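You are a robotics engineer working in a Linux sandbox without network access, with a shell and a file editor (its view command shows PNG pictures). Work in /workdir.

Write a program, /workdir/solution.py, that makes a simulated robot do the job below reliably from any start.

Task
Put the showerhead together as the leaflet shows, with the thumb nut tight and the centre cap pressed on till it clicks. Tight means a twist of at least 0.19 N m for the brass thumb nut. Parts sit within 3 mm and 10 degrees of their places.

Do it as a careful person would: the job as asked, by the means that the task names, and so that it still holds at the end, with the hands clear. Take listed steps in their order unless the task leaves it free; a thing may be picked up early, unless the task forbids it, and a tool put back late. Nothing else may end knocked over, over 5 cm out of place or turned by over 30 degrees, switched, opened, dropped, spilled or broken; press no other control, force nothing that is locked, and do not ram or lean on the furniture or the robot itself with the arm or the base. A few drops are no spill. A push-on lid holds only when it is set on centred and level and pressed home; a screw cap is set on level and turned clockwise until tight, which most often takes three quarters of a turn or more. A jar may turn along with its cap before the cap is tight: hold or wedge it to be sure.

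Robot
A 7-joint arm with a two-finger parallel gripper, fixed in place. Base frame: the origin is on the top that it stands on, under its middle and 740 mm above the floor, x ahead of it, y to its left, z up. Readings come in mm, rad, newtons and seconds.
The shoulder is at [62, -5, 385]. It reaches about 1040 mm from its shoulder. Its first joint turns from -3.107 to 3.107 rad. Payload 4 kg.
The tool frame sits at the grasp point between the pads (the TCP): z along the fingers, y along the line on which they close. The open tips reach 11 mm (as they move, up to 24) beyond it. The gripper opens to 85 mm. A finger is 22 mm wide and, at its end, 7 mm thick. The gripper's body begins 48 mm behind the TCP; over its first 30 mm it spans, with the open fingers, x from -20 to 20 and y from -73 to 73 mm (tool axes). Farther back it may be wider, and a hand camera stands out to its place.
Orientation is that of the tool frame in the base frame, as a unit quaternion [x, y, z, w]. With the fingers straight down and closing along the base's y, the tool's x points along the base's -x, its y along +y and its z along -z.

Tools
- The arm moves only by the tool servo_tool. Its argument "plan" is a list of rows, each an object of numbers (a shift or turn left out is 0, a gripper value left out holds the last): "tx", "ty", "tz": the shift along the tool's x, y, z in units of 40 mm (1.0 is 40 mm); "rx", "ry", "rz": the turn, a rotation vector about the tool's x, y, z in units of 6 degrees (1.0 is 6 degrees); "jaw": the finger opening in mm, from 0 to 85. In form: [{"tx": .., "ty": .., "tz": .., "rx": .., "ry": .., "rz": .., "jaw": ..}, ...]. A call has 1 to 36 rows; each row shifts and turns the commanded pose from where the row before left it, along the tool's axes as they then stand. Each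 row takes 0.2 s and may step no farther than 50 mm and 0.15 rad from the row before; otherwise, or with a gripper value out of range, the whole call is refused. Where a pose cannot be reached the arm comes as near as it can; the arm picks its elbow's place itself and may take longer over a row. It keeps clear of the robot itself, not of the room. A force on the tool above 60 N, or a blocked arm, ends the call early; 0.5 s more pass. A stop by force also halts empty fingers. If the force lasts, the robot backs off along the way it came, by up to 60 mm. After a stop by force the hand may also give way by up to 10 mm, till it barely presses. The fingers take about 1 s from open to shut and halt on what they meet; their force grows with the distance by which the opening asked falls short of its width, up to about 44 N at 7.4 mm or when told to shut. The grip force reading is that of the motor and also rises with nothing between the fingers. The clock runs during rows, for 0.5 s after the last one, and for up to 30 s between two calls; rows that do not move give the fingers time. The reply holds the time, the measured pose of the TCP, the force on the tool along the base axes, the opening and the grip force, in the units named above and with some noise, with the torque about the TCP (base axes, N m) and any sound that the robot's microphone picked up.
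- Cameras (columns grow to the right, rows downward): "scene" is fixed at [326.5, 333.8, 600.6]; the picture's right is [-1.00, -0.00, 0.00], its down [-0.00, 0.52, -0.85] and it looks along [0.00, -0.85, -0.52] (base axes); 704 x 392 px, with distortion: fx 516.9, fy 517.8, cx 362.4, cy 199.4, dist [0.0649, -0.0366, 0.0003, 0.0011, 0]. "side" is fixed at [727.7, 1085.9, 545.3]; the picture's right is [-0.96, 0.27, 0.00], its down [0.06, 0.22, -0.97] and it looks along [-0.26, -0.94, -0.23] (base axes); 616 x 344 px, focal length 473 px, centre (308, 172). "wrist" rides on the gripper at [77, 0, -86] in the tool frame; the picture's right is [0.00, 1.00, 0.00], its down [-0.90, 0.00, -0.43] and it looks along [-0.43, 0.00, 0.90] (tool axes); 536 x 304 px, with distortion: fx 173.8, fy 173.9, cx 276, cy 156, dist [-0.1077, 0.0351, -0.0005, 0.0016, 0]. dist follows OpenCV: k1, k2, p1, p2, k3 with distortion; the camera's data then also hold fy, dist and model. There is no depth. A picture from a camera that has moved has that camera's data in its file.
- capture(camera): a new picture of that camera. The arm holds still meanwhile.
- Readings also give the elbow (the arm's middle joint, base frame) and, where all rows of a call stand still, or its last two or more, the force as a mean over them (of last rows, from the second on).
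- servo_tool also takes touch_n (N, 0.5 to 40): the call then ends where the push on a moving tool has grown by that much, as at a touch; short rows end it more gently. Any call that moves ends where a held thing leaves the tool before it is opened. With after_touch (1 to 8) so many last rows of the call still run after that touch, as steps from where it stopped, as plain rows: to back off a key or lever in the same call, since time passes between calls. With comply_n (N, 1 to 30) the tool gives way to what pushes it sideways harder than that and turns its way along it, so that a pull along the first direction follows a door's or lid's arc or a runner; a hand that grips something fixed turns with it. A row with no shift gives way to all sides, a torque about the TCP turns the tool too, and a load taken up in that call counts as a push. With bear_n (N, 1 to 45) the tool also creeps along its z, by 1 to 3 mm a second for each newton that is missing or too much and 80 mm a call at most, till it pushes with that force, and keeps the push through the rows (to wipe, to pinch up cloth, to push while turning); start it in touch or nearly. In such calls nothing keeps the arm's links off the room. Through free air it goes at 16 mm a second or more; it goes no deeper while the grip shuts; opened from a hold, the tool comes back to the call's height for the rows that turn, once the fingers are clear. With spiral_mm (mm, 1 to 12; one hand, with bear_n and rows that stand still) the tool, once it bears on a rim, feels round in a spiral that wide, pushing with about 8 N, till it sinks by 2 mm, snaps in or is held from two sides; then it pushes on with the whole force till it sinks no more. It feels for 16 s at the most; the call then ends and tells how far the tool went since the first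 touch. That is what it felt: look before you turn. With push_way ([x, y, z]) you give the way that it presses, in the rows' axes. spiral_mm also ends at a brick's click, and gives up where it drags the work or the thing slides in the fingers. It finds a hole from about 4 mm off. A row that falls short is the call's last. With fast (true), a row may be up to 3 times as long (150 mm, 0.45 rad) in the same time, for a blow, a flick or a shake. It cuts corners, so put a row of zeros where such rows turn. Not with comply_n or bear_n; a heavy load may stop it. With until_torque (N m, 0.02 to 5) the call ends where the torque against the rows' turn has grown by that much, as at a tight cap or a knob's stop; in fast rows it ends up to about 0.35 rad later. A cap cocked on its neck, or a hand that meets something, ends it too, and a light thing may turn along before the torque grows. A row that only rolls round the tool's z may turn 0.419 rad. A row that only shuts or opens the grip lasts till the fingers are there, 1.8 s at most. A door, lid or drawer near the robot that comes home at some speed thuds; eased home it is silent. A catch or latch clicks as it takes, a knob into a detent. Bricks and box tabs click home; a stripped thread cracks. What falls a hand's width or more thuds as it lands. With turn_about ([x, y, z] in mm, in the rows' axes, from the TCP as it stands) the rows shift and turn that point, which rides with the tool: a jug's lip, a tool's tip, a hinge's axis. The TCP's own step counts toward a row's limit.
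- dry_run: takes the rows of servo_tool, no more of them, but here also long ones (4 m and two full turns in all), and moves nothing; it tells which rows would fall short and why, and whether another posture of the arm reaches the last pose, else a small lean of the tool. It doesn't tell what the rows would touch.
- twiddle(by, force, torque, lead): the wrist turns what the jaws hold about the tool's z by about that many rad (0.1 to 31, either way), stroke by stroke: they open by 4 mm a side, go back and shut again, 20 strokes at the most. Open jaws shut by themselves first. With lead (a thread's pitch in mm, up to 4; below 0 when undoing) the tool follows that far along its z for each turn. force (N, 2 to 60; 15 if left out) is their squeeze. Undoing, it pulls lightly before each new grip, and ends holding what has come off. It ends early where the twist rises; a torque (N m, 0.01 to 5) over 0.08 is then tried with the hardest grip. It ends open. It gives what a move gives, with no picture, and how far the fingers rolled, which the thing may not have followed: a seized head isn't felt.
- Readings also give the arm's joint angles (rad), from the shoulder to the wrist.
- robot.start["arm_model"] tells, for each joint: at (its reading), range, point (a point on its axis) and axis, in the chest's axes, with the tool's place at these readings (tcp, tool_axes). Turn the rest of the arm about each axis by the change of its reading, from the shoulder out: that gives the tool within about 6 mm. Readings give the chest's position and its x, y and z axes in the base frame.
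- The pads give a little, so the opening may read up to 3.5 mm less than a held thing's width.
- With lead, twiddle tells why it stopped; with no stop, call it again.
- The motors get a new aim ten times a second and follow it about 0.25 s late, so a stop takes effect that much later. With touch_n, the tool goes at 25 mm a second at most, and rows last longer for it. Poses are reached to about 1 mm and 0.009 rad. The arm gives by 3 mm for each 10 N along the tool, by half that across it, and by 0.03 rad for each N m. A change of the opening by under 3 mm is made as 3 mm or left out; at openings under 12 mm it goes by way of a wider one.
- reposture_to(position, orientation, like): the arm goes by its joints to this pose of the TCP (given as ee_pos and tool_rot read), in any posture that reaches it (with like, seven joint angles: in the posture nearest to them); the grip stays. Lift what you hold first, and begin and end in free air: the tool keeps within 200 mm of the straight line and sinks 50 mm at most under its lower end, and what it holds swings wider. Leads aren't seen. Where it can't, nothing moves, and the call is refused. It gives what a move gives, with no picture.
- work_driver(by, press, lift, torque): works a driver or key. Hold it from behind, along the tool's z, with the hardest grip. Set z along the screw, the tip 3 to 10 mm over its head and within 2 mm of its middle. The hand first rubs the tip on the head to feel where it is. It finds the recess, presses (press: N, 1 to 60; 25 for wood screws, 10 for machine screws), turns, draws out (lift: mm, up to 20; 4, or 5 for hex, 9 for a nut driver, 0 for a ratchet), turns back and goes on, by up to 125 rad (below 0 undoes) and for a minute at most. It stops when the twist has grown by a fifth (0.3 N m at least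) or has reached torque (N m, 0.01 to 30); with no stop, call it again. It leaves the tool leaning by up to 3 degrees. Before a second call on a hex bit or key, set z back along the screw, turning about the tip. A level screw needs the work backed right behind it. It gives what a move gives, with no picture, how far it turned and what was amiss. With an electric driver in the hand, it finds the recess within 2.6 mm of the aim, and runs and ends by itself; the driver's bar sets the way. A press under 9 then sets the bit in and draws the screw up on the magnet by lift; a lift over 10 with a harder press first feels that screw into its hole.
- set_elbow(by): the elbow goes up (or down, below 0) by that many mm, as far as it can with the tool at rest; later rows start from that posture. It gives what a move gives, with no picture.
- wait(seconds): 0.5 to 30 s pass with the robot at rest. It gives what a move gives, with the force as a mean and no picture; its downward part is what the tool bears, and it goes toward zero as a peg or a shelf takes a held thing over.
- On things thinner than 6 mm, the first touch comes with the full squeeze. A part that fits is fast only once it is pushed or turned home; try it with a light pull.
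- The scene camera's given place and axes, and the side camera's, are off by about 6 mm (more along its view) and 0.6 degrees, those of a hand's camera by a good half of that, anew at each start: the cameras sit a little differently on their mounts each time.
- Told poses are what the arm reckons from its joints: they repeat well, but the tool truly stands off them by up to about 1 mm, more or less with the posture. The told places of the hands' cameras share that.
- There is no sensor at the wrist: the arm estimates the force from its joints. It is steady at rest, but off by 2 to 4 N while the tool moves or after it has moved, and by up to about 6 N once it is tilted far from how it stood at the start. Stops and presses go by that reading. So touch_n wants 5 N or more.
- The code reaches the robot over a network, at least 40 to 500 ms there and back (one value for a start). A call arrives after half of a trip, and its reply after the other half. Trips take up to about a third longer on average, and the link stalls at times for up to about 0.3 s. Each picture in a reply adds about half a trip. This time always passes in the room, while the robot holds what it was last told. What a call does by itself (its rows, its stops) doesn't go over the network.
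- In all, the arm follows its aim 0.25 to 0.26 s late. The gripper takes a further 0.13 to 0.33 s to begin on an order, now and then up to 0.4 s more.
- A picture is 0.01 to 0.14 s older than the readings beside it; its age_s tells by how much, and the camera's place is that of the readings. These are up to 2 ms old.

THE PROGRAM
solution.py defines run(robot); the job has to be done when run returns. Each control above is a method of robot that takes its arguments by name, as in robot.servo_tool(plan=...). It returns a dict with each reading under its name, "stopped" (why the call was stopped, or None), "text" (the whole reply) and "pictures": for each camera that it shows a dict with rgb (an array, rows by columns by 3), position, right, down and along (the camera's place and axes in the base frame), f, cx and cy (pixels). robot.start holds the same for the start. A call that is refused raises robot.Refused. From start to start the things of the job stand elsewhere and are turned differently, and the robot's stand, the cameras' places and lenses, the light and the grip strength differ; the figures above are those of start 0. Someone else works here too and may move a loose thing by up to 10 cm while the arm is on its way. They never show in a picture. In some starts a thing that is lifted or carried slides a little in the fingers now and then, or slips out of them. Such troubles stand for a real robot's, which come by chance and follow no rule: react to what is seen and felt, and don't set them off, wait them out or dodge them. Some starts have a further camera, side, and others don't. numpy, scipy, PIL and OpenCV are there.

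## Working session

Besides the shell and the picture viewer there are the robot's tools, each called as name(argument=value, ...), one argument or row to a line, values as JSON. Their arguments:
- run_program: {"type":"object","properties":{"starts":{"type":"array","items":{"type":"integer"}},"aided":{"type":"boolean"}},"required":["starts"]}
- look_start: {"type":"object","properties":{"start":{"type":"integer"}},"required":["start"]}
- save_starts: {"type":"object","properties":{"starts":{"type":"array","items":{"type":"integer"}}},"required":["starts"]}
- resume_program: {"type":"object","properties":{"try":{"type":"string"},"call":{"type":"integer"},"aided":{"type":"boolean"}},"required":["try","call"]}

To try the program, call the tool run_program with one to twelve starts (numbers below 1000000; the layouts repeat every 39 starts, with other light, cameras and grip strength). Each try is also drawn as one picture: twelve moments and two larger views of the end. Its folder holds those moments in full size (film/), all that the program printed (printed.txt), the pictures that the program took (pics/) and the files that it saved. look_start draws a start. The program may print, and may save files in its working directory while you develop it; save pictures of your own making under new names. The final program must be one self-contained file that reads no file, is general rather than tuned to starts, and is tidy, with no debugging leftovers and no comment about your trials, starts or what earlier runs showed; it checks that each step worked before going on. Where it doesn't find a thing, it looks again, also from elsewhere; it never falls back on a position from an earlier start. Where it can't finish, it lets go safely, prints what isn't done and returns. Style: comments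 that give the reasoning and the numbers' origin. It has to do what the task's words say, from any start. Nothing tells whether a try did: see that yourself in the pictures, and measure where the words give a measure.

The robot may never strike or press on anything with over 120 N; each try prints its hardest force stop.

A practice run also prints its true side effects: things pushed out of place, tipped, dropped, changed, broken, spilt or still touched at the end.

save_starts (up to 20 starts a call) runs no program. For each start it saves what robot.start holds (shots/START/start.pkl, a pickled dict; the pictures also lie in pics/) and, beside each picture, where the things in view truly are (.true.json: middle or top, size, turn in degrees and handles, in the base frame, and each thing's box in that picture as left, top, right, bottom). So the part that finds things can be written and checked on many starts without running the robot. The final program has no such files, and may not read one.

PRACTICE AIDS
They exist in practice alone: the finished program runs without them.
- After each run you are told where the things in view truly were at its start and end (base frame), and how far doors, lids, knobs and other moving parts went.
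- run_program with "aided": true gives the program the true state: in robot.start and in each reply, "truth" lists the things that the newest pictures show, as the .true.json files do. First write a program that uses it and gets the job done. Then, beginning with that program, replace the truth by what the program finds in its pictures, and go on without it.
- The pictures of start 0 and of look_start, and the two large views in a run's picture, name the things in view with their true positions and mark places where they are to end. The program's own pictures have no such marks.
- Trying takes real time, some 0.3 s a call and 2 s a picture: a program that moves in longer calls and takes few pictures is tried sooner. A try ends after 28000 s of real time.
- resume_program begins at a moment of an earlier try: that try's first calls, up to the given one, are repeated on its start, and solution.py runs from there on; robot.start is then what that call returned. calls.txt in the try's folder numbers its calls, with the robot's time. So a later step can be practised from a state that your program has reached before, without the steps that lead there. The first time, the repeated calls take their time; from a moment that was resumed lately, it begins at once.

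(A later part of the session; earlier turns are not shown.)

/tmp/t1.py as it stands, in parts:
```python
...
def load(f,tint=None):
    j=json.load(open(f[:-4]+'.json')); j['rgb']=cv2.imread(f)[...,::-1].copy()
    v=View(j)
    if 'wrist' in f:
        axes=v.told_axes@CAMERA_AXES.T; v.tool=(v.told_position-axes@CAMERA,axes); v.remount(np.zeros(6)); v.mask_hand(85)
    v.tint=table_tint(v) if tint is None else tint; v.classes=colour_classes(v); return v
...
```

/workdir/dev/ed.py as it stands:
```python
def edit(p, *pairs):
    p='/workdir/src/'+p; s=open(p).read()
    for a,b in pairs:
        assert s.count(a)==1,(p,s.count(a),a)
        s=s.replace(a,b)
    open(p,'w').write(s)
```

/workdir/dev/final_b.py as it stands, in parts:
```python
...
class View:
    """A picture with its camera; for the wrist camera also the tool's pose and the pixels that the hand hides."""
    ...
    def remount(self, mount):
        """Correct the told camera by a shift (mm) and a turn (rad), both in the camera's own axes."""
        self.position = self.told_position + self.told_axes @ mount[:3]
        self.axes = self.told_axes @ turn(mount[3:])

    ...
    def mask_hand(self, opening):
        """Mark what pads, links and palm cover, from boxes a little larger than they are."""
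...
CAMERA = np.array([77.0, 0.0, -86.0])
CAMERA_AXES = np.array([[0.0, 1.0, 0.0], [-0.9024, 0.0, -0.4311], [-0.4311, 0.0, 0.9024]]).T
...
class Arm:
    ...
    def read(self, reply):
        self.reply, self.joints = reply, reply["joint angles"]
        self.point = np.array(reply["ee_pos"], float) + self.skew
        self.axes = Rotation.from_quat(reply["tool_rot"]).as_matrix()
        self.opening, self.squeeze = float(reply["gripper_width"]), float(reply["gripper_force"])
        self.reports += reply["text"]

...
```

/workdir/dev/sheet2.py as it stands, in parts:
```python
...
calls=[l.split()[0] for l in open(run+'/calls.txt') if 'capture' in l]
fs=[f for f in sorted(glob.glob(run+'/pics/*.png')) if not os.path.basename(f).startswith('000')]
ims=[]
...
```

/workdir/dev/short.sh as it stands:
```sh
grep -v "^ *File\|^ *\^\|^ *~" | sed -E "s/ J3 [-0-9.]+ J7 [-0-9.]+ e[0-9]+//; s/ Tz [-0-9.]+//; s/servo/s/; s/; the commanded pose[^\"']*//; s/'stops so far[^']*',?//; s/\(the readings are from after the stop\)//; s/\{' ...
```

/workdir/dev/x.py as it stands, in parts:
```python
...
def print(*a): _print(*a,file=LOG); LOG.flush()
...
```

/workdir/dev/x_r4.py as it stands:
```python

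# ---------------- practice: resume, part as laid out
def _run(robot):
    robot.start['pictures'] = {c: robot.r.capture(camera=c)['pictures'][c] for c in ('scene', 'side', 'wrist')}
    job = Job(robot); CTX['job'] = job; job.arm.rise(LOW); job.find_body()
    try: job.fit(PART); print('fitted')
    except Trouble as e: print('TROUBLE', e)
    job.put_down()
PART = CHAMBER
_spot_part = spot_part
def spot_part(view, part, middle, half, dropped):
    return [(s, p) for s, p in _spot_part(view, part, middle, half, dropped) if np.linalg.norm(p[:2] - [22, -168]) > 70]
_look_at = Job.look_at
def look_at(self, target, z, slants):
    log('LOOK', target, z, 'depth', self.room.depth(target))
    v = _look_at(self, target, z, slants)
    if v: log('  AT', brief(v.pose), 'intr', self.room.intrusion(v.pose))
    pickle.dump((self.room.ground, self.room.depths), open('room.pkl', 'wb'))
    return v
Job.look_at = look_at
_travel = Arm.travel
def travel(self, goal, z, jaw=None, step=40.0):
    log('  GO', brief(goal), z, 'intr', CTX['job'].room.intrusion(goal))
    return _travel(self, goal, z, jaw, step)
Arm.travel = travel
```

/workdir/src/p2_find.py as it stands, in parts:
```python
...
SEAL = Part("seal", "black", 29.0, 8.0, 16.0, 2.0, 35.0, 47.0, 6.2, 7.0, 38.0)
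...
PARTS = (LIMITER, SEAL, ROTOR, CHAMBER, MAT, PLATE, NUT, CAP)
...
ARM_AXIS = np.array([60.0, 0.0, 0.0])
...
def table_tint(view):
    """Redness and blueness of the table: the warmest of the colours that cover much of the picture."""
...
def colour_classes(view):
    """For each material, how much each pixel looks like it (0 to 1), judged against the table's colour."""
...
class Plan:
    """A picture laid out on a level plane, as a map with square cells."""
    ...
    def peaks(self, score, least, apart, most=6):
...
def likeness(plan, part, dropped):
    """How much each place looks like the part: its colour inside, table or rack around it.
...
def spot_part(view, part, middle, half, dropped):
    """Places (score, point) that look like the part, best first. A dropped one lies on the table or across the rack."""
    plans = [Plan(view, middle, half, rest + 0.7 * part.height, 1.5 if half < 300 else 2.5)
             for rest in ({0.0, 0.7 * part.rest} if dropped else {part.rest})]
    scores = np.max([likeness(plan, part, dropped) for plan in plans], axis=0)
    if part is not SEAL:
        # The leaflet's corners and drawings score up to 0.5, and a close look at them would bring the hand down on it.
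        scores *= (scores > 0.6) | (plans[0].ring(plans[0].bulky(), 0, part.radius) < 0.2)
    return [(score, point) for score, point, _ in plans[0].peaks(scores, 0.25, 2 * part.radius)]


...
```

View /tmp/v.png

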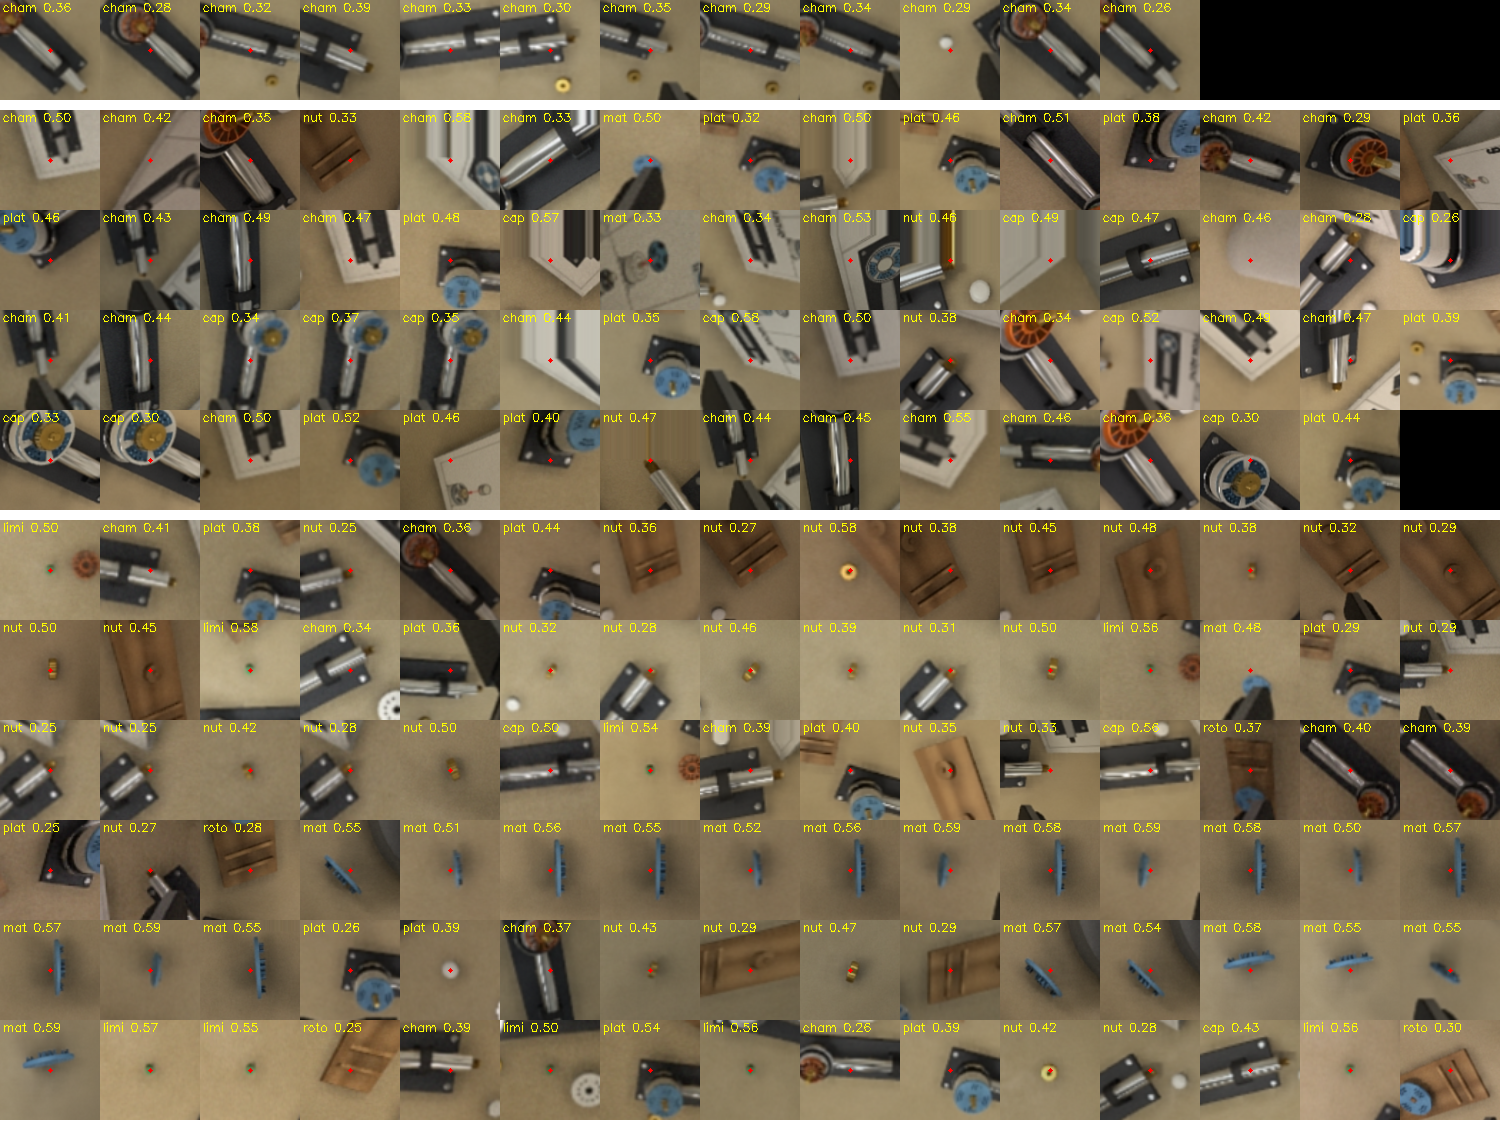

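```bash
cd /workdir; python3 - <<'E'
exec(open('/workdir/dev/ed.py').read())
edit('p2_find.py',("score up to 0.5, and","score up to 0.6, and"),("(scores > 0.6) |","(scores > 0.65) |"))
E
cat > /tmp/t3.py <<'E'
import glob,cv2,numpy as np,os,json,sys,pickle
exec(''.join(open(f).read() for f in sorted(glob.glob('/workdir/src/p*.py'))))
def old_spot(view, part, middle, half, dropped):
    plans = [Plan(view, middle, half, rest + 0.7 * part.height, 1.5 if half < 300 else 2.5) for rest in ({0.0, 0.7 * part.rest} if dropped else {part.rest})]
    scores = np.max([likeness(plan, part, dropped) for plan in plans], axis=0)
    return [(score, point) for score, point, _ in plans[0].peaks(scores, 0.25, 2 * part.radius)]
n=0; tot={'old':0,'new':0}; first={'old':0,'new':0}
for d in sorted(glob.glob('shots/*')):
    st=pickle.load(open(d+'/start.pkl','rb')); T={}
    for f in glob.glob(d+'/pics/*.true.json'):
        t=json.load(open(f)); t=t if isinstance(t,list) else t.get('things',t)
        for x in t: T[x['name']]=np.array((x.get('centre') or x.get('middle'))[:2])
    V=[]
    for name,pic in st['pictures'].items():
        v=View(pic)
        if name=='wrist':
            axes=v.told_axes@CAMERA_AXES.T; v.tool=(v.told_position-axes@CAMERA,axes); v.remount(np.zeros(6)); v.mask_hand(85)
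        v.tint=table_tint(v); v.classes=colour_classes(v); V.append(v)
    for part in PARTS:
        c=[p for k,p in T.items() if part.name in k]
        if not c or part is SEAL: continue
        r={}
        for k,f in (('old',old_spot),('new',spot_part)):
            s=sorted([x for v in V for x in f(v,part,ARM_AXIS,950,False)],key=lambda x:-x[0])
            r[k]=next((i for i,x in enumerate(s) if np.linalg.norm(x[1][:2]-c[0])<70),99); tot[k]+=r[k]<99; first[k]+=r[k]==0
        n+=1
        if r['new']>r['old']: print(d,part.name,r,flush=True)
print(n,tot,first)
E
(python3 /tmp/t3.py > /tmp/t3.out 2>&1 &); sh dev/b.sh dev/x_r4.py
```

```text
(no output)
```

resume_program(
  try="runs/101_start282",
  call=104,
)

```text
start 282: the program ran to its end; ended at 259 s after 63 calls; force stops 0; side effects: none; picture: runs/104_start282/film.png
truly, at the start (base frame, mm): green flow limiter middle [204.0, -230.0, 10.0], turned -110.0 degrees; black seal middle [370.0, -511.0, 20.0], turned 157.0 degrees; orange rotor middle [191.0, -482.0, 5.0], turned 76.0 degrees; white spray chamber middle [107.0, -176.0, 11.0], turned 10.0 degrees; blue nozzle mat middle [441.0, -542.0, 25.0], turned 177.0 degrees; chrome face plate middle [513.0, -573.0, 22.0], turned 142.0 degrees; brass thumb nut middle [90.0, -305.0, 5.0], turned 159.0 degrees; white centre cap middle [308.0, -248.0, 7.0], turned -152.0 degrees
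truly, at the end (base frame, mm): green flow limiter middle [268.0, -356.0, 41.0], turned 115.0 degrees; black seal middle [282.0, -353.0, 39.0], turned -123.0 degrees; orange rotor middle [283.0, -353.0, 55.0], turned 73.0 degrees; white spray chamber middle [22.0, -168.0, 11.0], turned 3.0 degrees; blue nozzle mat middle [441.0, -542.0, 25.0], turned 177.0 degrees; chrome face plate middle [513.0, -573.0, 22.0], turned 142.0 degrees; brass thumb nut middle [90.0, -305.0, 5.0], turned 159.0 degrees; white centre cap middle [308.0, -248.0, 7.0], turned -152.0 degrees; oak peg board middle [441.0, -542.0, 13.0], turned 157.0 degrees; leaflet middle [-21.0, -572.0, 133.0], turned 147.0 degrees
TROUBLE the spray chamber was not found
```

```bash
cd /workdir; cat /tmp/t3.out; R=$(ls -d runs/10[4-9]_start282 | tail -1); awk '/> fit spray/,0' $R/log.txt | grep -E "LOOK.* 150.0|stopped" | sh dev/short.sh 150 | head -30
```

```text
 LOOK [ 323.5 -247. 14.7] 150.0 depth -262.98456
LOOK [ 283.11 -354.6 60. ] 150.0 depth -255.65895
```

```bash
cd /workdir; for i in $(seq 1 50); do pgrep -f t3.py >/dev/null || break; sleep 5; done; cat /tmp/t3.out; pgrep -f t3.py; awk 'length>120' src/*.py; cat src/p*.py > solution.py; python3 -c "import ast;ast.parse(open('solution.py').read())"; diff dev/final_b.py solution.py
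```

```text
23364
218a219,225
>     def bulky(self):
>         """What is neither ground nor cradle, and either runs out of sight or is twice as large as the body."""
>         other = np.pad(np.uint8(self.of("ground") + self.of("slate") < 0.5), 1, constant_values=1)
>         _, labels, stats, _ = cv2.connectedComponentsWithStats(other, connectivity=4)
>         large = (labels == labels[0, 0]) | (stats[labels, cv2.CC_STAT_AREA] * self.cell ** 2 > 15000)
>         return (other * large)[1:-1, 1:-1] * self.seen
> 
267a275,277
>     if part is not SEAL:
>         # The leaflet's corners and drawings score up to 0.6, and a close look at them would bring the hand down on it.
>         scores *= (scores > 0.65) | (plans[0].ring(plans[0].bulky(), 0, part.radius) < 0.2)
1071a1082,1085
>             if self.arm.reply["stopped"]:
>                 # Something stands here that is not on the map.
>                 self.arm.rise(HIGH)
>                 break
1141c1155,1156
<         """A view from straight above what was spotted at this point, its score there, and its place."""
---
>         """A view from straight above what was spotted at this point, its score there, and its place. Next to the robot,
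>         the arm cannot fold enough for that, and looks in from further out."""
1143a1159,1160
>             if view is None and np.linalg.norm(point - ARM_AXIS) < 250:
>                 view = self.look_at(point, LOW, (-20, -20))
```

```bash
cd /workdir; cp solution.py dev/final_c.py; md5sum solution.py
```

```text
4936fab12c1f0132141218d7f253628a  solution.py
```

run_program(
  starts=[284,285,286,287,288,289,290,291,292,293,294,295],
)

```text
start 284: the program ran to its end; ended at 663 s after 359 calls; force stops 0; side effects: none; picture: runs/105_start284/film.png
truly, at the start (base frame, mm): green flow limiter middle [217.0, -375.0, 10.0], turned -140.0 degrees; black seal middle [197.0, -603.0, 20.0], turned 167.0 degrees; orange rotor middle [356.0, -460.0, 5.0], turned 174.0 degrees; white spray chamber middle [-1.0, -268.0, 11.0], turned 157.0 degrees; blue nozzle mat middle [273.0, -621.0, 25.0], turned -173.0 degrees; chrome face plate middle [349.0, -639.0, 22.0], turned 152.0 degrees; brass thumb nut middle [91.0, -541.0, 5.0], turned 50.0 degrees; white centre cap middle [122.0, -330.0, 7.0], turned -68.0 degrees; leaflet middle [5.0, -732.0, 133.0], turned 143.0 degrees; oak peg board middle [273.0, -621.0, 13.0], turned 167.0 degrees
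truly, at the end (base frame, mm): green flow limiter middle [126.0, -427.0, 41.0], turned 112.0 degrees; black seal middle [141.0, -424.0, 39.0], turned -80.0 degrees; orange rotor middle [141.0, -425.0, 55.0], turned 149.0 degrees; white spray chamber middle [141.0, -424.0, 53.0], turned 179.0 degrees; blue nozzle mat middle [141.0, -424.0, 68.0], turned -176.0 degrees; chrome face plate middle [141.0, -424.0, 70.0], turned 93.0 degrees; brass thumb nut middle [141.0, -424.0, 77.0], turned 110.0 degrees; white centre cap middle [141.0, -424.0, 90.0], turned -114.0 degrees; oak peg board middle [273.0, -621.0, 13.0], turned 167.0 degrees; leaflet middle [5.0, -732.0, 133.0], turned 143.0 degrees
The showerhead is put together.

start 285: the program ran to its end; ended at 584 s after 333 calls; force stops 0; side effects: none; picture: runs/105_start285/film.png
truly, at the start (base frame, mm): green flow limiter middle [458.0, -166.0, 10.0], turned -135.0 degrees; black seal middle [698.0, -200.0, 20.0], turned 152.0 degrees; orange rotor middle [669.0, -87.0, 5.0], turned -75.0 degrees; white spray chamber middle [590.0, -324.0, 11.0], turned -167.0 degrees; blue nozzle mat middle [767.0, -236.0, 25.0], turned 172.0 degrees; chrome face plate middle [836.0, -272.0, 22.0], turned 137.0 degrees; brass thumb nut middle [275.0, -405.0, 5.0], turned 37.0 degrees; white centre cap middle [391.0, -374.0, 7.0], turned 18.0 degrees
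truly, at the end (base frame, mm): green flow limiter middle [541.0, -213.0, 41.0], turned 73.0 degrees; black seal middle [550.0, -200.0, 39.0], turned -87.0 degrees; orange rotor middle [550.0, -200.0, 55.0], turned -96.0 degrees; white spray chamber middle [550.0, -200.0, 53.0], turned -153.0 degrees; blue nozzle mat middle [550.0, -200.0, 68.0], turned 146.0 degrees; chrome face plate middle [550.0, -200.0, 70.0], turned 141.0 degrees; brass thumb nut middle [550.0, -200.0, 77.0], turned 54.0 degrees; white centre cap middle [550.0, -200.0, 90.0], turned -6.0 degrees; oak peg board middle [767.0, -236.0, 13.0], turned 152.0 degrees; leaflet middle [627.0, -545.0, 133.0], turned 178.0 degrees
The showerhead is put together.

start 286: the program ran to its end; ended at 695 s after 332 calls; force stops 0; side effects: none; picture: runs/105_start286/film.png
truly, at the start (base frame, mm): green flow limiter middle [737.0, 129.0, 10.0], turned -39.0 degrees; black seal middle [383.0, 323.0, 20.0], turned -14.0 degrees; orange rotor middle [457.0, 229.0, 5.0], turned -60.0 degrees; white spray chamber middle [823.0, 408.0, 11.0], turned -22.0 degrees; blue nozzle mat middle [307.0, 342.0, 25.0], turned 6.0 degrees; chrome face plate middle [231.0, 361.0, 22.0], turned -29.0 degrees; brass thumb nut middle [566.0, 393.0, 5.0], turned -119.0 degrees; white centre cap middle [666.0, 168.0, 7.0], turned 131.0 degrees
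truly, at the end (base frame, mm): green flow limiter middle [559.0, 263.0, 41.0], turned 9.0 degrees; black seal middle [550.0, 250.0, 39.0], turned 16.0 degrees; orange rotor middle [551.0, 250.0, 55.0], turned -90.0 degrees; white spray chamber middle [550.0, 250.0, 53.0], turned -24.0 degrees; blue nozzle mat middle [550.0, 250.0, 68.0], turned -39.0 degrees; chrome face plate middle [550.0, 250.0, 70.0], turned -41.0 degrees; brass thumb nut middle [550.0, 250.0, 77.0], turned -107.0 degrees; white centre cap middle [550.0, 250.0, 90.0], turned 141.0 degrees; leaflet middle [486.0, 557.0, 133.0], turned -3.0 degrees; oak peg board middle [307.0, 342.0, 13.0], turned -14.0 degrees
The showerhead is put together.

start 287: the program ran to its end; ended at 621 s after 335 calls; force stops 0; side effects: none; picture: runs/105_start287/film.png
truly, at the start (base frame, mm): green flow limiter middle [411.0, 238.0, 10.0], turned -150.0 degrees; black seal middle [727.0, 160.0, 20.0], turned 143.0 degrees; orange rotor middle [527.0, 285.0, 5.0], turned -24.0 degrees; white spray chamber middle [613.0, -4.0, 11.0], turned -109.0 degrees; blue nozzle mat middle [789.0, 113.0, 25.0], turned 163.0 degrees; chrome face plate middle [851.0, 66.0, 22.0], turned 128.0 degrees; brass thumb nut middle [571.0, 214.0, 5.0], turned -174.0 degrees; white centre cap middle [511.0, 183.0, 7.0], turned -22.0 degrees
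truly, at the end (base frame, mm): green flow limiter middle [591.0, 87.0, 41.0], turned 45.0 degrees; black seal middle [600.0, 100.0, 39.0], turned 133.0 degrees; orange rotor middle [601.0, 100.0, 55.0], turned -45.0 degrees; white spray chamber middle [600.0, 100.0, 53.0], turned -65.0 degrees; blue nozzle mat middle [600.0, 100.0, 68.0], turned 143.0 degrees; chrome face plate middle [600.0, 100.0, 70.0], turned 143.0 degrees; brass thumb nut middle [600.0, 100.0, 77.0], turned 145.0 degrees; white centre cap middle [600.0, 100.0, 90.0], turned -33.0 degrees; oak peg board middle [789.0, 113.0, 13.0], turned 143.0 degrees; leaflet middle [529.0, -220.0, 133.0], turned 179.0 degrees
The showerhead is put together.

start 288: the program ran to its end; ended at 797 s after 439 calls; force stops 0; side effects: none; picture: runs/105_start288/film.png
truly, at the start (base frame, mm): green flow limiter middle [199.0, -359.0, 10.0], turned 112.0 degrees; black seal middle [322.0, -569.0, 20.0], turned 117.0 degrees; orange rotor middle [414.0, -415.0, 5.0], turned -1.0 degrees; white spray chamber middle [-8.0, -395.0, 11.0], turned 116.0 degrees; blue nozzle mat middle [357.0, -639.0, 25.0], turned 137.0 degrees; chrome face plate middle [392.0, -709.0, 22.0], turned 102.0 degrees; brass thumb nut middle [71.0, -349.0, 5.0], turned -143.0 degrees; white centre cap middle [159.0, -575.0, 7.0], turned 169.0 degrees; leaflet middle [-9.0, -659.0, 133.0], turned 139.0 degrees
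truly, at the end (base frame, mm): green flow limiter middle [233.0, -462.0, 41.0], turned -34.0 degrees; black seal middle [248.0, -459.0, 39.0], turned -128.0 degrees; orange rotor middle [248.0, -460.0, 55.0], turned -22.0 degrees; white spray chamber middle [248.0, -459.0, 53.0], turned 90.0 degrees; blue nozzle mat middle [248.0, -460.0, 68.0], turned 97.0 degrees; chrome face plate middle [248.0, -459.0, 70.0], turned 96.0 degrees; brass thumb nut middle [248.0, -460.0, 77.0], turned -71.0 degrees; white centre cap middle [248.0, -460.0, 90.0], turned 169.0 degrees; oak peg board middle [357.0, -639.0, 13.0], turned 117.0 degrees; leaflet middle [-9.0, -659.0, 133.0], turned 139.0 degrees
The showerhead is put together.

start 289: the program ran to its end; ended at 584 s after 330 calls; force stops 0; side effects: none; picture: runs/105_start289/film.png
truly, at the start (base frame, mm): green flow limiter middle [470.0, -485.0, 10.0], turned -84.0 degrees; black seal middle [250.0, -551.0, 20.0], turned 140.0 degrees; orange rotor middle [431.0, -525.0, 5.0], turned -139.0 degrees; white spray chamber middle [158.0, -283.0, 11.0], turned -164.0 degrees; blue nozzle mat middle [310.0, -601.0, 25.0], turned 160.0 degrees; chrome face plate middle [370.0, -650.0, 22.0], turned 125.0 degrees; brass thumb nut middle [62.0, -290.0, 5.0], turned -121.0 degrees; white centre cap middle [239.0, -199.0, 7.0], turned 177.0 degrees; oak peg board middle [310.0, -601.0, 13.0], turned 140.0 degrees; leaflet middle [51.0, -635.0, 133.0], turned 139.0 degrees
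truly, at the end (base frame, mm): green flow limiter middle [232.0, -392.0, 41.0], turned 155.0 degrees; black seal middle [247.0, -389.0, 39.0], turned 154.0 degrees; orange rotor middle [248.0, -389.0, 55.0], turned -149.0 degrees; white spray chamber middle [247.0, -389.0, 53.0], turned 154.0 degrees; blue nozzle mat middle [248.0, -389.0, 68.0], turned 98.0 degrees; chrome face plate middle [248.0, -389.0, 70.0], turned 98.0 degrees; brass thumb nut middle [248.0, -389.0, 77.0], turned -102.0 degrees; white centre cap middle [248.0, -389.0, 90.0], turned 151.0 degrees; oak peg board middle [310.0, -601.0, 13.0], turned 140.0 degrees; leaflet middle [51.0, -635.0, 133.0], turned 139.0 degrees
The showerhead is put together.

start 290: the program ran to its end; ended at 712 s after 360 calls; force stops 0; side effects: none; picture: runs/105_start290/film.png
truly, at the start (base frame, mm): green flow limiter middle [528.0, -508.0, 10.0], turned 142.0 degrees; black seal middle [396.0, -565.0, 20.0], turned 113.0 degrees; orange rotor middle [268.0, -352.0, 5.0], turned -24.0 degrees; white spray chamber middle [33.0, -284.0, 11.0], turned 137.0 degrees; blue nozzle mat middle [426.0, -637.0, 25.0], turned 133.0 degrees; chrome face plate middle [456.0, -709.0, 22.0], turned 98.0 degrees; brass thumb nut middle [152.0, -348.0, 5.0], turned 41.0 degrees; white centre cap middle [9.0, -511.0, 7.0], turned 12.0 degrees; kitchen roll middle [-360.0, -361.0, 115.0], turned 135.0 degrees
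truly, at the end (base frame, mm): green flow limiter middle [303.0, -463.0, 41.0], turned 20.0 degrees; black seal middle [318.0, -460.0, 39.0], turned -137.0 degrees; orange rotor middle [319.0, -460.0, 55.0], turned -59.0 degrees; white spray chamber middle [318.0, -460.0, 53.0], turned 172.0 degrees; blue nozzle mat middle [318.0, -459.0, 68.0], turned 99.0 degrees; chrome face plate middle [319.0, -460.0, 70.0], turned 98.0 degrees; brass thumb nut middle [318.0, -459.0, 77.0], turned 23.0 degrees; white centre cap middle [318.0, -459.0, 90.0], turned 46.0 degrees; oak peg board middle [426.0, -636.0, 13.0], turned 113.0 degrees; leaflet middle [186.0, -778.0, 133.0], turned 141.0 degrees
The showerhead is put together.

start 291: the program ran to its end; ended at 609 s after 331 calls; force stops 0; side effects: none; picture: runs/105_start291/film.png
truly, at the start (base frame, mm): green flow limiter middle [342.0, -446.0, 10.0], turned 2.0 degrees; black seal middle [165.0, -660.0, 20.0], turned 145.0 degrees; orange rotor middle [274.0, -501.0, 5.0], turned 61.0 degrees; white spray chamber middle [125.0, -392.0, 11.0], turned -141.0 degrees; blue nozzle mat middle [229.0, -705.0, 25.0], turned 165.0 degrees; chrome face plate middle [293.0, -749.0, 22.0], turned 130.0 degrees; brass thumb nut middle [117.0, -296.0, 5.0], turned 122.0 degrees; white centre cap middle [-20.0, -451.0, 7.0], turned 171.0 degrees
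truly, at the end (base frame, mm): green flow limiter middle [162.0, -533.0, 41.0], turned -107.0 degrees; black seal middle [177.0, -530.0, 39.0], turned 160.0 degrees; orange rotor middle [177.0, -531.0, 55.0], turned 1.0 degrees; white spray chamber middle [177.0, -531.0, 53.0], turned -147.0 degrees; blue nozzle mat middle [177.0, -530.0, 68.0], turned -174.0 degrees; chrome face plate middle [177.0, -530.0, 70.0], turned 96.0 degrees; brass thumb nut middle [177.0, -530.0, 77.0], turned 100.0 degrees; white centre cap middle [177.0, -530.0, 90.0], turned -155.0 degrees; oak peg board middle [229.0, -704.0, 13.0], turned 145.0 degrees; leaflet middle [69.0, -857.0, 133.0], turned 146.0 degrees
The showerhead is put together.

start 292: the program ran to its end; ended at 631 s after 322 calls; force stops 0; side effects: none; picture: runs/105_start292/film.png
truly, at the start (base frame, mm): green flow limiter middle [544.0, -431.0, 10.0], turned 114.0 degrees; black seal middle [265.0, -551.0, 20.0], turned 165.0 degrees; orange rotor middle [560.0, -612.0, 5.0], turned 64.0 degrees; white spray chamber middle [333.0, -243.0, 11.0], turned 19.0 degrees; blue nozzle mat middle [340.0, -571.0, 25.0], turned -175.0 degrees; chrome face plate middle [416.0, -591.0, 22.0], turned 150.0 degrees; brass thumb nut middle [211.0, -256.0, 5.0], turned 81.0 degrees; white centre cap middle [243.0, -442.0, 7.0], turned -173.0 degrees; leaflet middle [6.0, -579.0, 133.0], turned 125.0 degrees; kitchen roll middle [-396.0, -255.0, 115.0], turned 135.0 degrees
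truly, at the end (base frame, mm): black seal middle [283.0, -354.0, 39.0], turned -115.0 degrees; orange rotor middle [283.0, -353.0, 55.0], turned 54.0 degrees; white spray chamber middle [283.0, -353.0, 53.0], turned 3.0 degrees; blue nozzle mat middle [283.0, -353.0, 68.0], turned -173.0 degrees; chrome face plate middle [283.0, -354.0, 70.0], turned -172.0 degrees; brass thumb nut middle [283.0, -353.0, 77.0], turned 14.0 degrees; white centre cap middle [283.0, -353.0, 90.0], turned -165.0 degrees; oak peg board middle [340.0, -571.0, 13.0], turned 165.0 degrees; leaflet middle [6.0, -579.0, 133.0], turned 125.0 degrees
The showerhead is put together.

start 293: the program ran to its end; ended at 723 s after 374 calls; force stops 0; side effects: none; picture: runs/105_start293/film.png
truly, at the start (base frame, mm): green flow limiter middle [345.0, -421.0, 10.0], turned 96.0 degrees; black seal middle [214.0, -580.0, 20.0], turned 120.0 degrees; orange rotor middle [107.0, -539.0, 5.0], turned -95.0 degrees; white spray chamber middle [88.0, -333.0, 11.0], turned -102.0 degrees; blue nozzle mat middle [253.0, -647.0, 25.0], turned 140.0 degrees; chrome face plate middle [293.0, -715.0, 22.0], turned 105.0 degrees; brass thumb nut middle [271.0, -309.0, 5.0], turned 37.0 degrees; white centre cap middle [-4.0, -247.0, 7.0], turned 69.0 degrees
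truly, at the end (base frame, mm): green flow limiter middle [197.0, -427.0, 41.0], turned -18.0 degrees; black seal middle [212.0, -424.0, 39.0], turned -108.0 degrees; orange rotor middle [213.0, -425.0, 55.0], turned -85.0 degrees; white spray chamber middle [212.0, -424.0, 53.0], turned -39.0 degrees; blue nozzle mat middle [212.0, -424.0, 68.0], turned -176.0 degrees; chrome face plate middle [212.0, -424.0, 70.0], turned 95.0 degrees; brass thumb nut middle [212.0, -424.0, 77.0], turned -25.0 degrees; white centre cap middle [212.0, -424.0, 90.0], turned 103.0 degrees; oak peg board middle [253.0, -648.0, 13.0], turned 120.0 degrees; leaflet middle [-15.0, -718.0, 133.0], turned 142.0 degrees
The showerhead is put together.

start 294: the program ran to its end; ended at 697 s after 396 calls; force stops 0; side effects: none; picture: runs/105_start294/film.png
truly, at the start (base frame, mm): green flow limiter middle [553.0, 26.0, 10.0], turned 73.0 degrees; black seal middle [571.0, -82.0, 20.0], turned -170.0 degrees; orange rotor middle [504.0, -256.0, 5.0], turned 64.0 degrees; white spray chamber middle [223.0, -127.0, 11.0], turned -177.0 degrees; blue nozzle mat middle [647.0, -69.0, 25.0], turned -150.0 degrees; chrome face plate middle [724.0, -55.0, 22.0], turned 175.0 degrees; brass thumb nut middle [205.0, -230.0, 5.0], turned 116.0 degrees; white centre cap middle [369.0, -18.0, 7.0], turned 160.0 degrees; leaflet middle [506.0, -432.0, 133.0], turned -175.0 degrees; kitchen roll middle [-100.0, -510.0, 115.0], turned 180.0 degrees
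truly, at the end (base frame, mm): green flow limiter middle [441.0, -113.0, 41.0], turned -44.0 degrees; black seal middle [450.0, -101.0, 39.0], turned -75.0 degrees; orange rotor middle [451.0, -100.0, 55.0], turned 39.0 degrees; white spray chamber middle [450.0, -100.0, 53.0], turned -153.0 degrees; blue nozzle mat middle [450.0, -100.0, 68.0], turned -132.0 degrees; chrome face plate middle [450.0, -100.0, 70.0], turned -41.0 degrees; brass thumb nut middle [450.0, -100.0, 77.0], turned 130.0 degrees; white centre cap middle [450.0, -100.0, 90.0], turned 150.0 degrees; oak peg board middle [646.0, -68.0, 13.0], turned -170.0 degrees; leaflet middle [506.0, -432.0, 133.0], turned -175.0 degrees
The showerhead is put together.

start 295: the program ran to its end; ended at 616 s after 330 calls; force stops 0; side effects: none; picture: runs/105_start295/film.png
truly, at the start (base frame, mm): green flow limiter middle [139.0, -577.0, 10.0], turned 124.0 degrees; black seal middle [162.0, -667.0, 20.0], turned 136.0 degrees; orange rotor middle [149.0, -362.0, 5.0], turned -142.0 degrees; white spray chamber middle [-43.0, -402.0, 11.0], turned 63.0 degrees; blue nozzle mat middle [219.0, -721.0, 25.0], turned 156.0 degrees; chrome face plate middle [275.0, -775.0, 22.0], turned 121.0 degrees; brass thumb nut middle [32.0, -377.0, 5.0], turned 31.0 degrees; white centre cap middle [33.0, -308.0, 7.0], turned 14.0 degrees; leaflet middle [-109.0, -699.0, 133.0], turned 126.0 degrees; oak peg board middle [219.0, -721.0, 13.0], turned 136.0 degrees
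truly, at the end (base frame, mm): green flow limiter middle [162.0, -463.0, 41.0], turned 105.0 degrees; black seal middle [177.0, -460.0, 39.0], turned -119.0 degrees; orange rotor middle [176.0, -460.0, 55.0], turned 173.0 degrees; white spray chamber middle [177.0, -459.0, 53.0], turned 92.0 degrees; blue nozzle mat middle [177.0, -460.0, 68.0], turned -173.0 degrees; chrome face plate middle [177.0, -460.0, 70.0], turned 98.0 degrees; brass thumb nut middle [177.0, -460.0, 77.0], turned 56.0 degrees; white centre cap middle [177.0, -460.0, 90.0], turned 32.0 degrees; oak peg board middle [219.0, -721.0, 13.0], turned 136.0 degrees; leaflet middle [-109.0, -699.0, 133.0], turned 126.0 degrees
The showerhead is put together.
```

```bash
cd /workdir; cat /tmp/t3.out; R=$(ls -d runs/*_start284 | tail -1 | sed 's/_start284//'); for s in $(seq 284 295); do echo -n "$s: cap $(grep -c capture ${R}_start$s/calls.txt) ; "; done
```

```text
413 {'old': 413, 'new': 413} {'old': 413, 'new': 413}
284: cap 42 ; 285: cap 42 ; 286: cap 39 ; 287: cap 42 ; 288: cap 52 ; 289: cap 42 ; 290: cap 44 ; 291: cap 39 ; 292: cap 39 ; 293: cap 39 ; 294: cap 52 ; 295: cap 39 ; 
```

```bash
cd /workdir; for s in 284 285 287 289 288 290 294 293 292; do echo "$s: $(grep capture runs/105_start$s/calls.txt | cut -d' ' -f1 | tr '\n' ' ')"; done; md5sum solution.py runs/105_start295/solution.py
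```

```text
284: 3 5 7 9 11 13 15 18 20 22 25 29 31 34 51 53 55 58 80 82 84 87 104 106 108 111 129 131 133 136 153 155 157 160 177 179 181 184 335 337 339 342 
285: 2 4 6 8 10 12 14 17 19 21 24 41 43 45 48 69 71 73 76 80 82 85 105 107 109 112 129 131 133 136 157 159 161 164 181 183 185 188 309 311 313 316 
287: 3 5 7 9 11 13 15 18 20 22 25 29 31 34 53 55 57 60 81 83 85 88 105 107 109 112 132 134 136 139 159 161 163 166 183 185 187 190 311 313 315 318 
289: 2 4 6 8 10 12 14 17 19 21 24 41 43 45 48 69 71 73 76 94 96 98 101 118 120 122 125 146 148 150 153 170 172 174 177 297 299 301 304 308 310 313 
288: 2 4 6 8 10 12 14 17 19 21 24 41 43 45 48 69 71 73 76 93 95 97 100 122 124 126 142 144 146 149 169 171 173 176 196 198 200 203 220 222 224 227 239 241 257 259 261 264 415 417 419 422 
290: 2 4 6 8 10 12 14 17 19 21 24 41 43 45 48 69 71 73 76 93 95 97 100 120 122 124 127 144 146 148 151 168 170 172 175 185 197 199 201 204 331 333 335 338 
294: 2 4 6 8 10 12 14 17 19 21 24 41 43 45 48 69 71 73 76 93 95 97 100 117 119 121 124 145 147 149 152 164 166 168 170 187 190 192 195 207 209 211 213 216 233 235 237 240 372 374 376 379 
293: 2 4 6 8 10 12 14 17 19 21 24 41 43 45 48 70 72 74 77 97 99 101 104 124 126 128 131 151 153 155 158 175 177 179 182 344 346 348 351 
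292: 3 5 7 9 11 13 15 18 20 22 25 42 44 46 49 70 72 74 77 94 96 98 101 118 120 122 125 145 147 149 152 169 171 173 176 298 300 302 305 
4936fab12c1f0132141218d7f253628a  solution.py
4936fab12c1f0132141218d7f253628a  runs/105_start295/solution.py
```

```bash
cd /workdir; python3 - <<'E'
import glob,cv2,numpy as np,os
rows=[]
for items in ([(284,22),(284,25),(284,31),(285,73),(285,76),(285,82),(292,42),(292,70)],[(287,22),(287,25),(287,31),(289,301),(289,304),(289,310),(293,175),(293,344)],
              [(288,c) for c in (97,100,122,124,126,142,146,169)],[(288,c) for c in (220,224,227,239,241,257,261,415)],
              [(290,c) for c in (168,172,175,185,197,199,201,331)],[(294,c) for c in (145,149,152,164,166,168,170,187)],[(294,c) for c in (190,192,195,207,209,211,213,233)]):
    row=[]
    for s,c in items:
        run=f'runs/105_start{s}'
        calls=[int(l.split()[0]) for l in open(run+'/calls.txt') if 'capture' in l]
        fs=[f for f in sorted(glob.glob(run+'/pics/*.png')) if not os.path.basename(f).startswith('000')]
        im=cv2.imread(dict(zip(calls,fs))[c])
        if im.shape[1]==536: im=im[40:130,226:326] if s==292 else im[10:190,176:376]
        im=cv2.resize(im,(200,180),interpolation=cv2.INTER_CUBIC); cv2.putText(im,f'{s} {c}',(4,16),0,0.5,(0,255,255),1); row.append(im)
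    rows.append(np.hstack(row))
cv2.imwrite('/tmp/v.png',np.vstack(rows))
E
```

```text
(no output)
```

View /tmp/v.png

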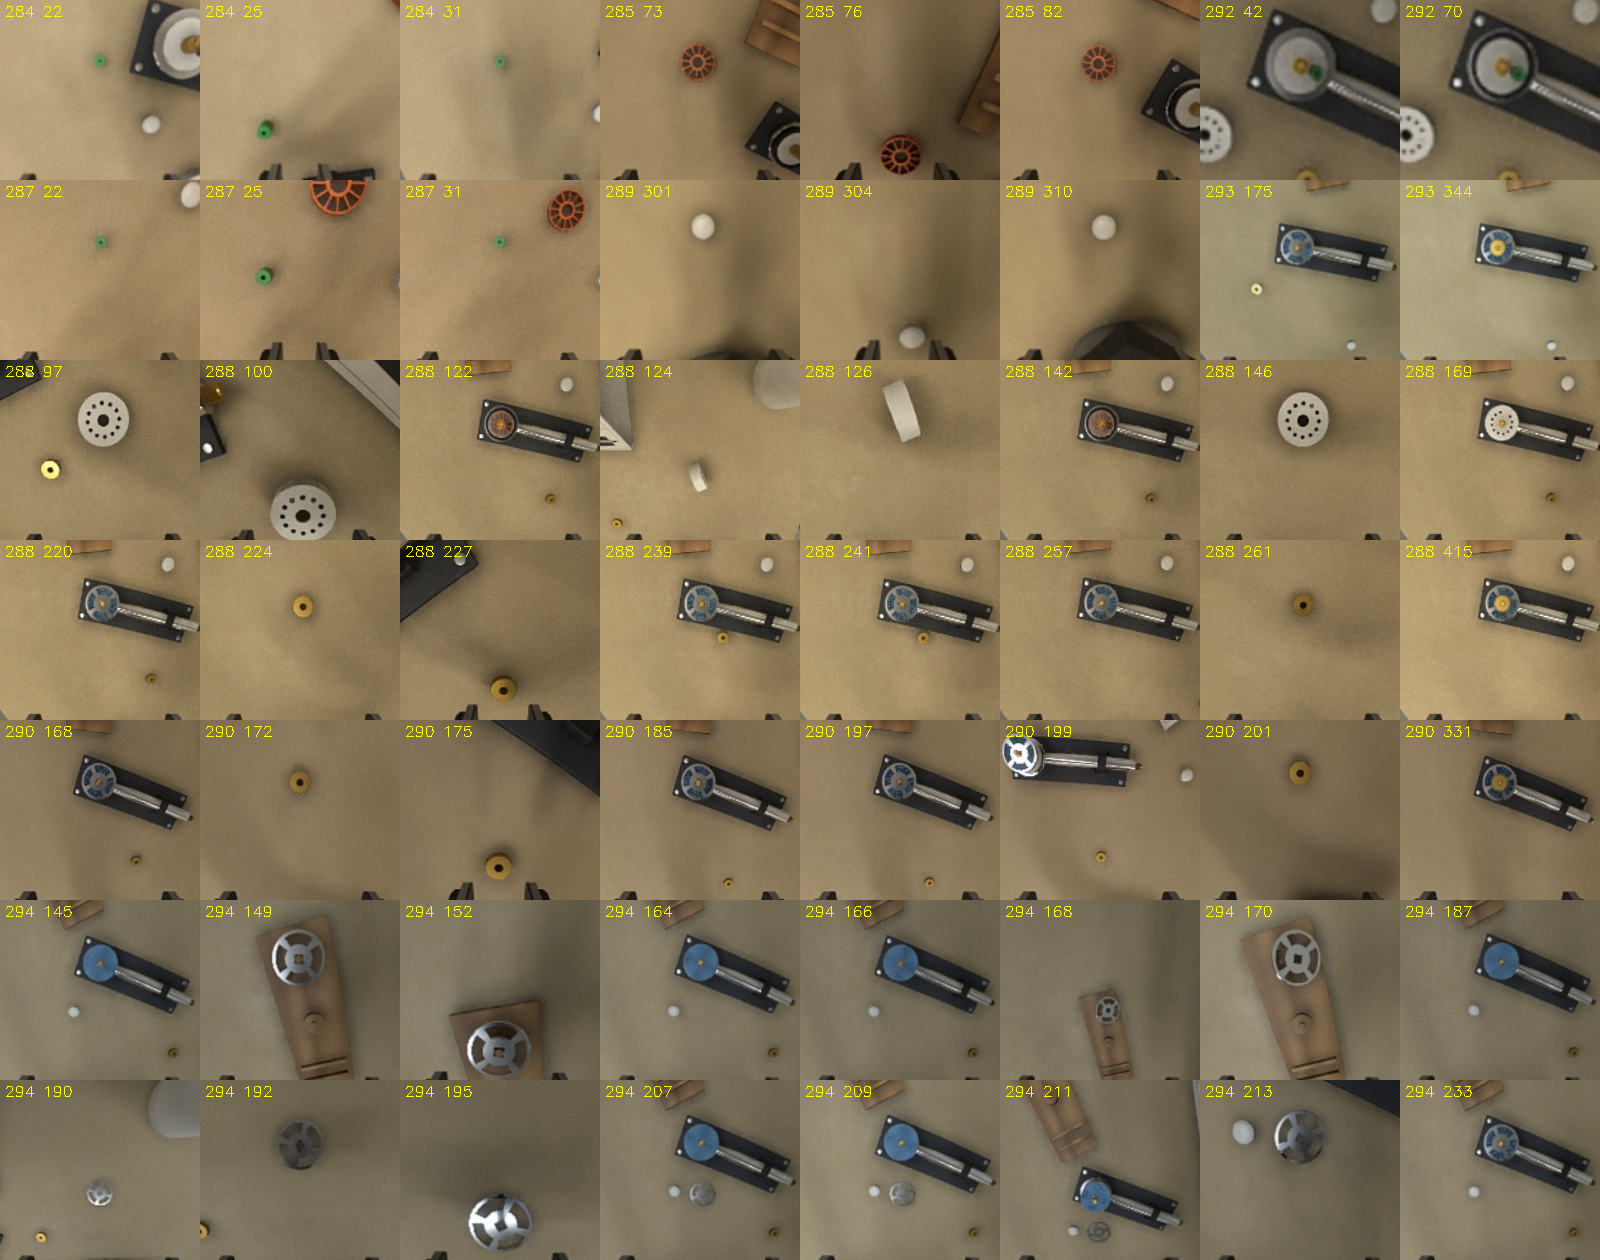

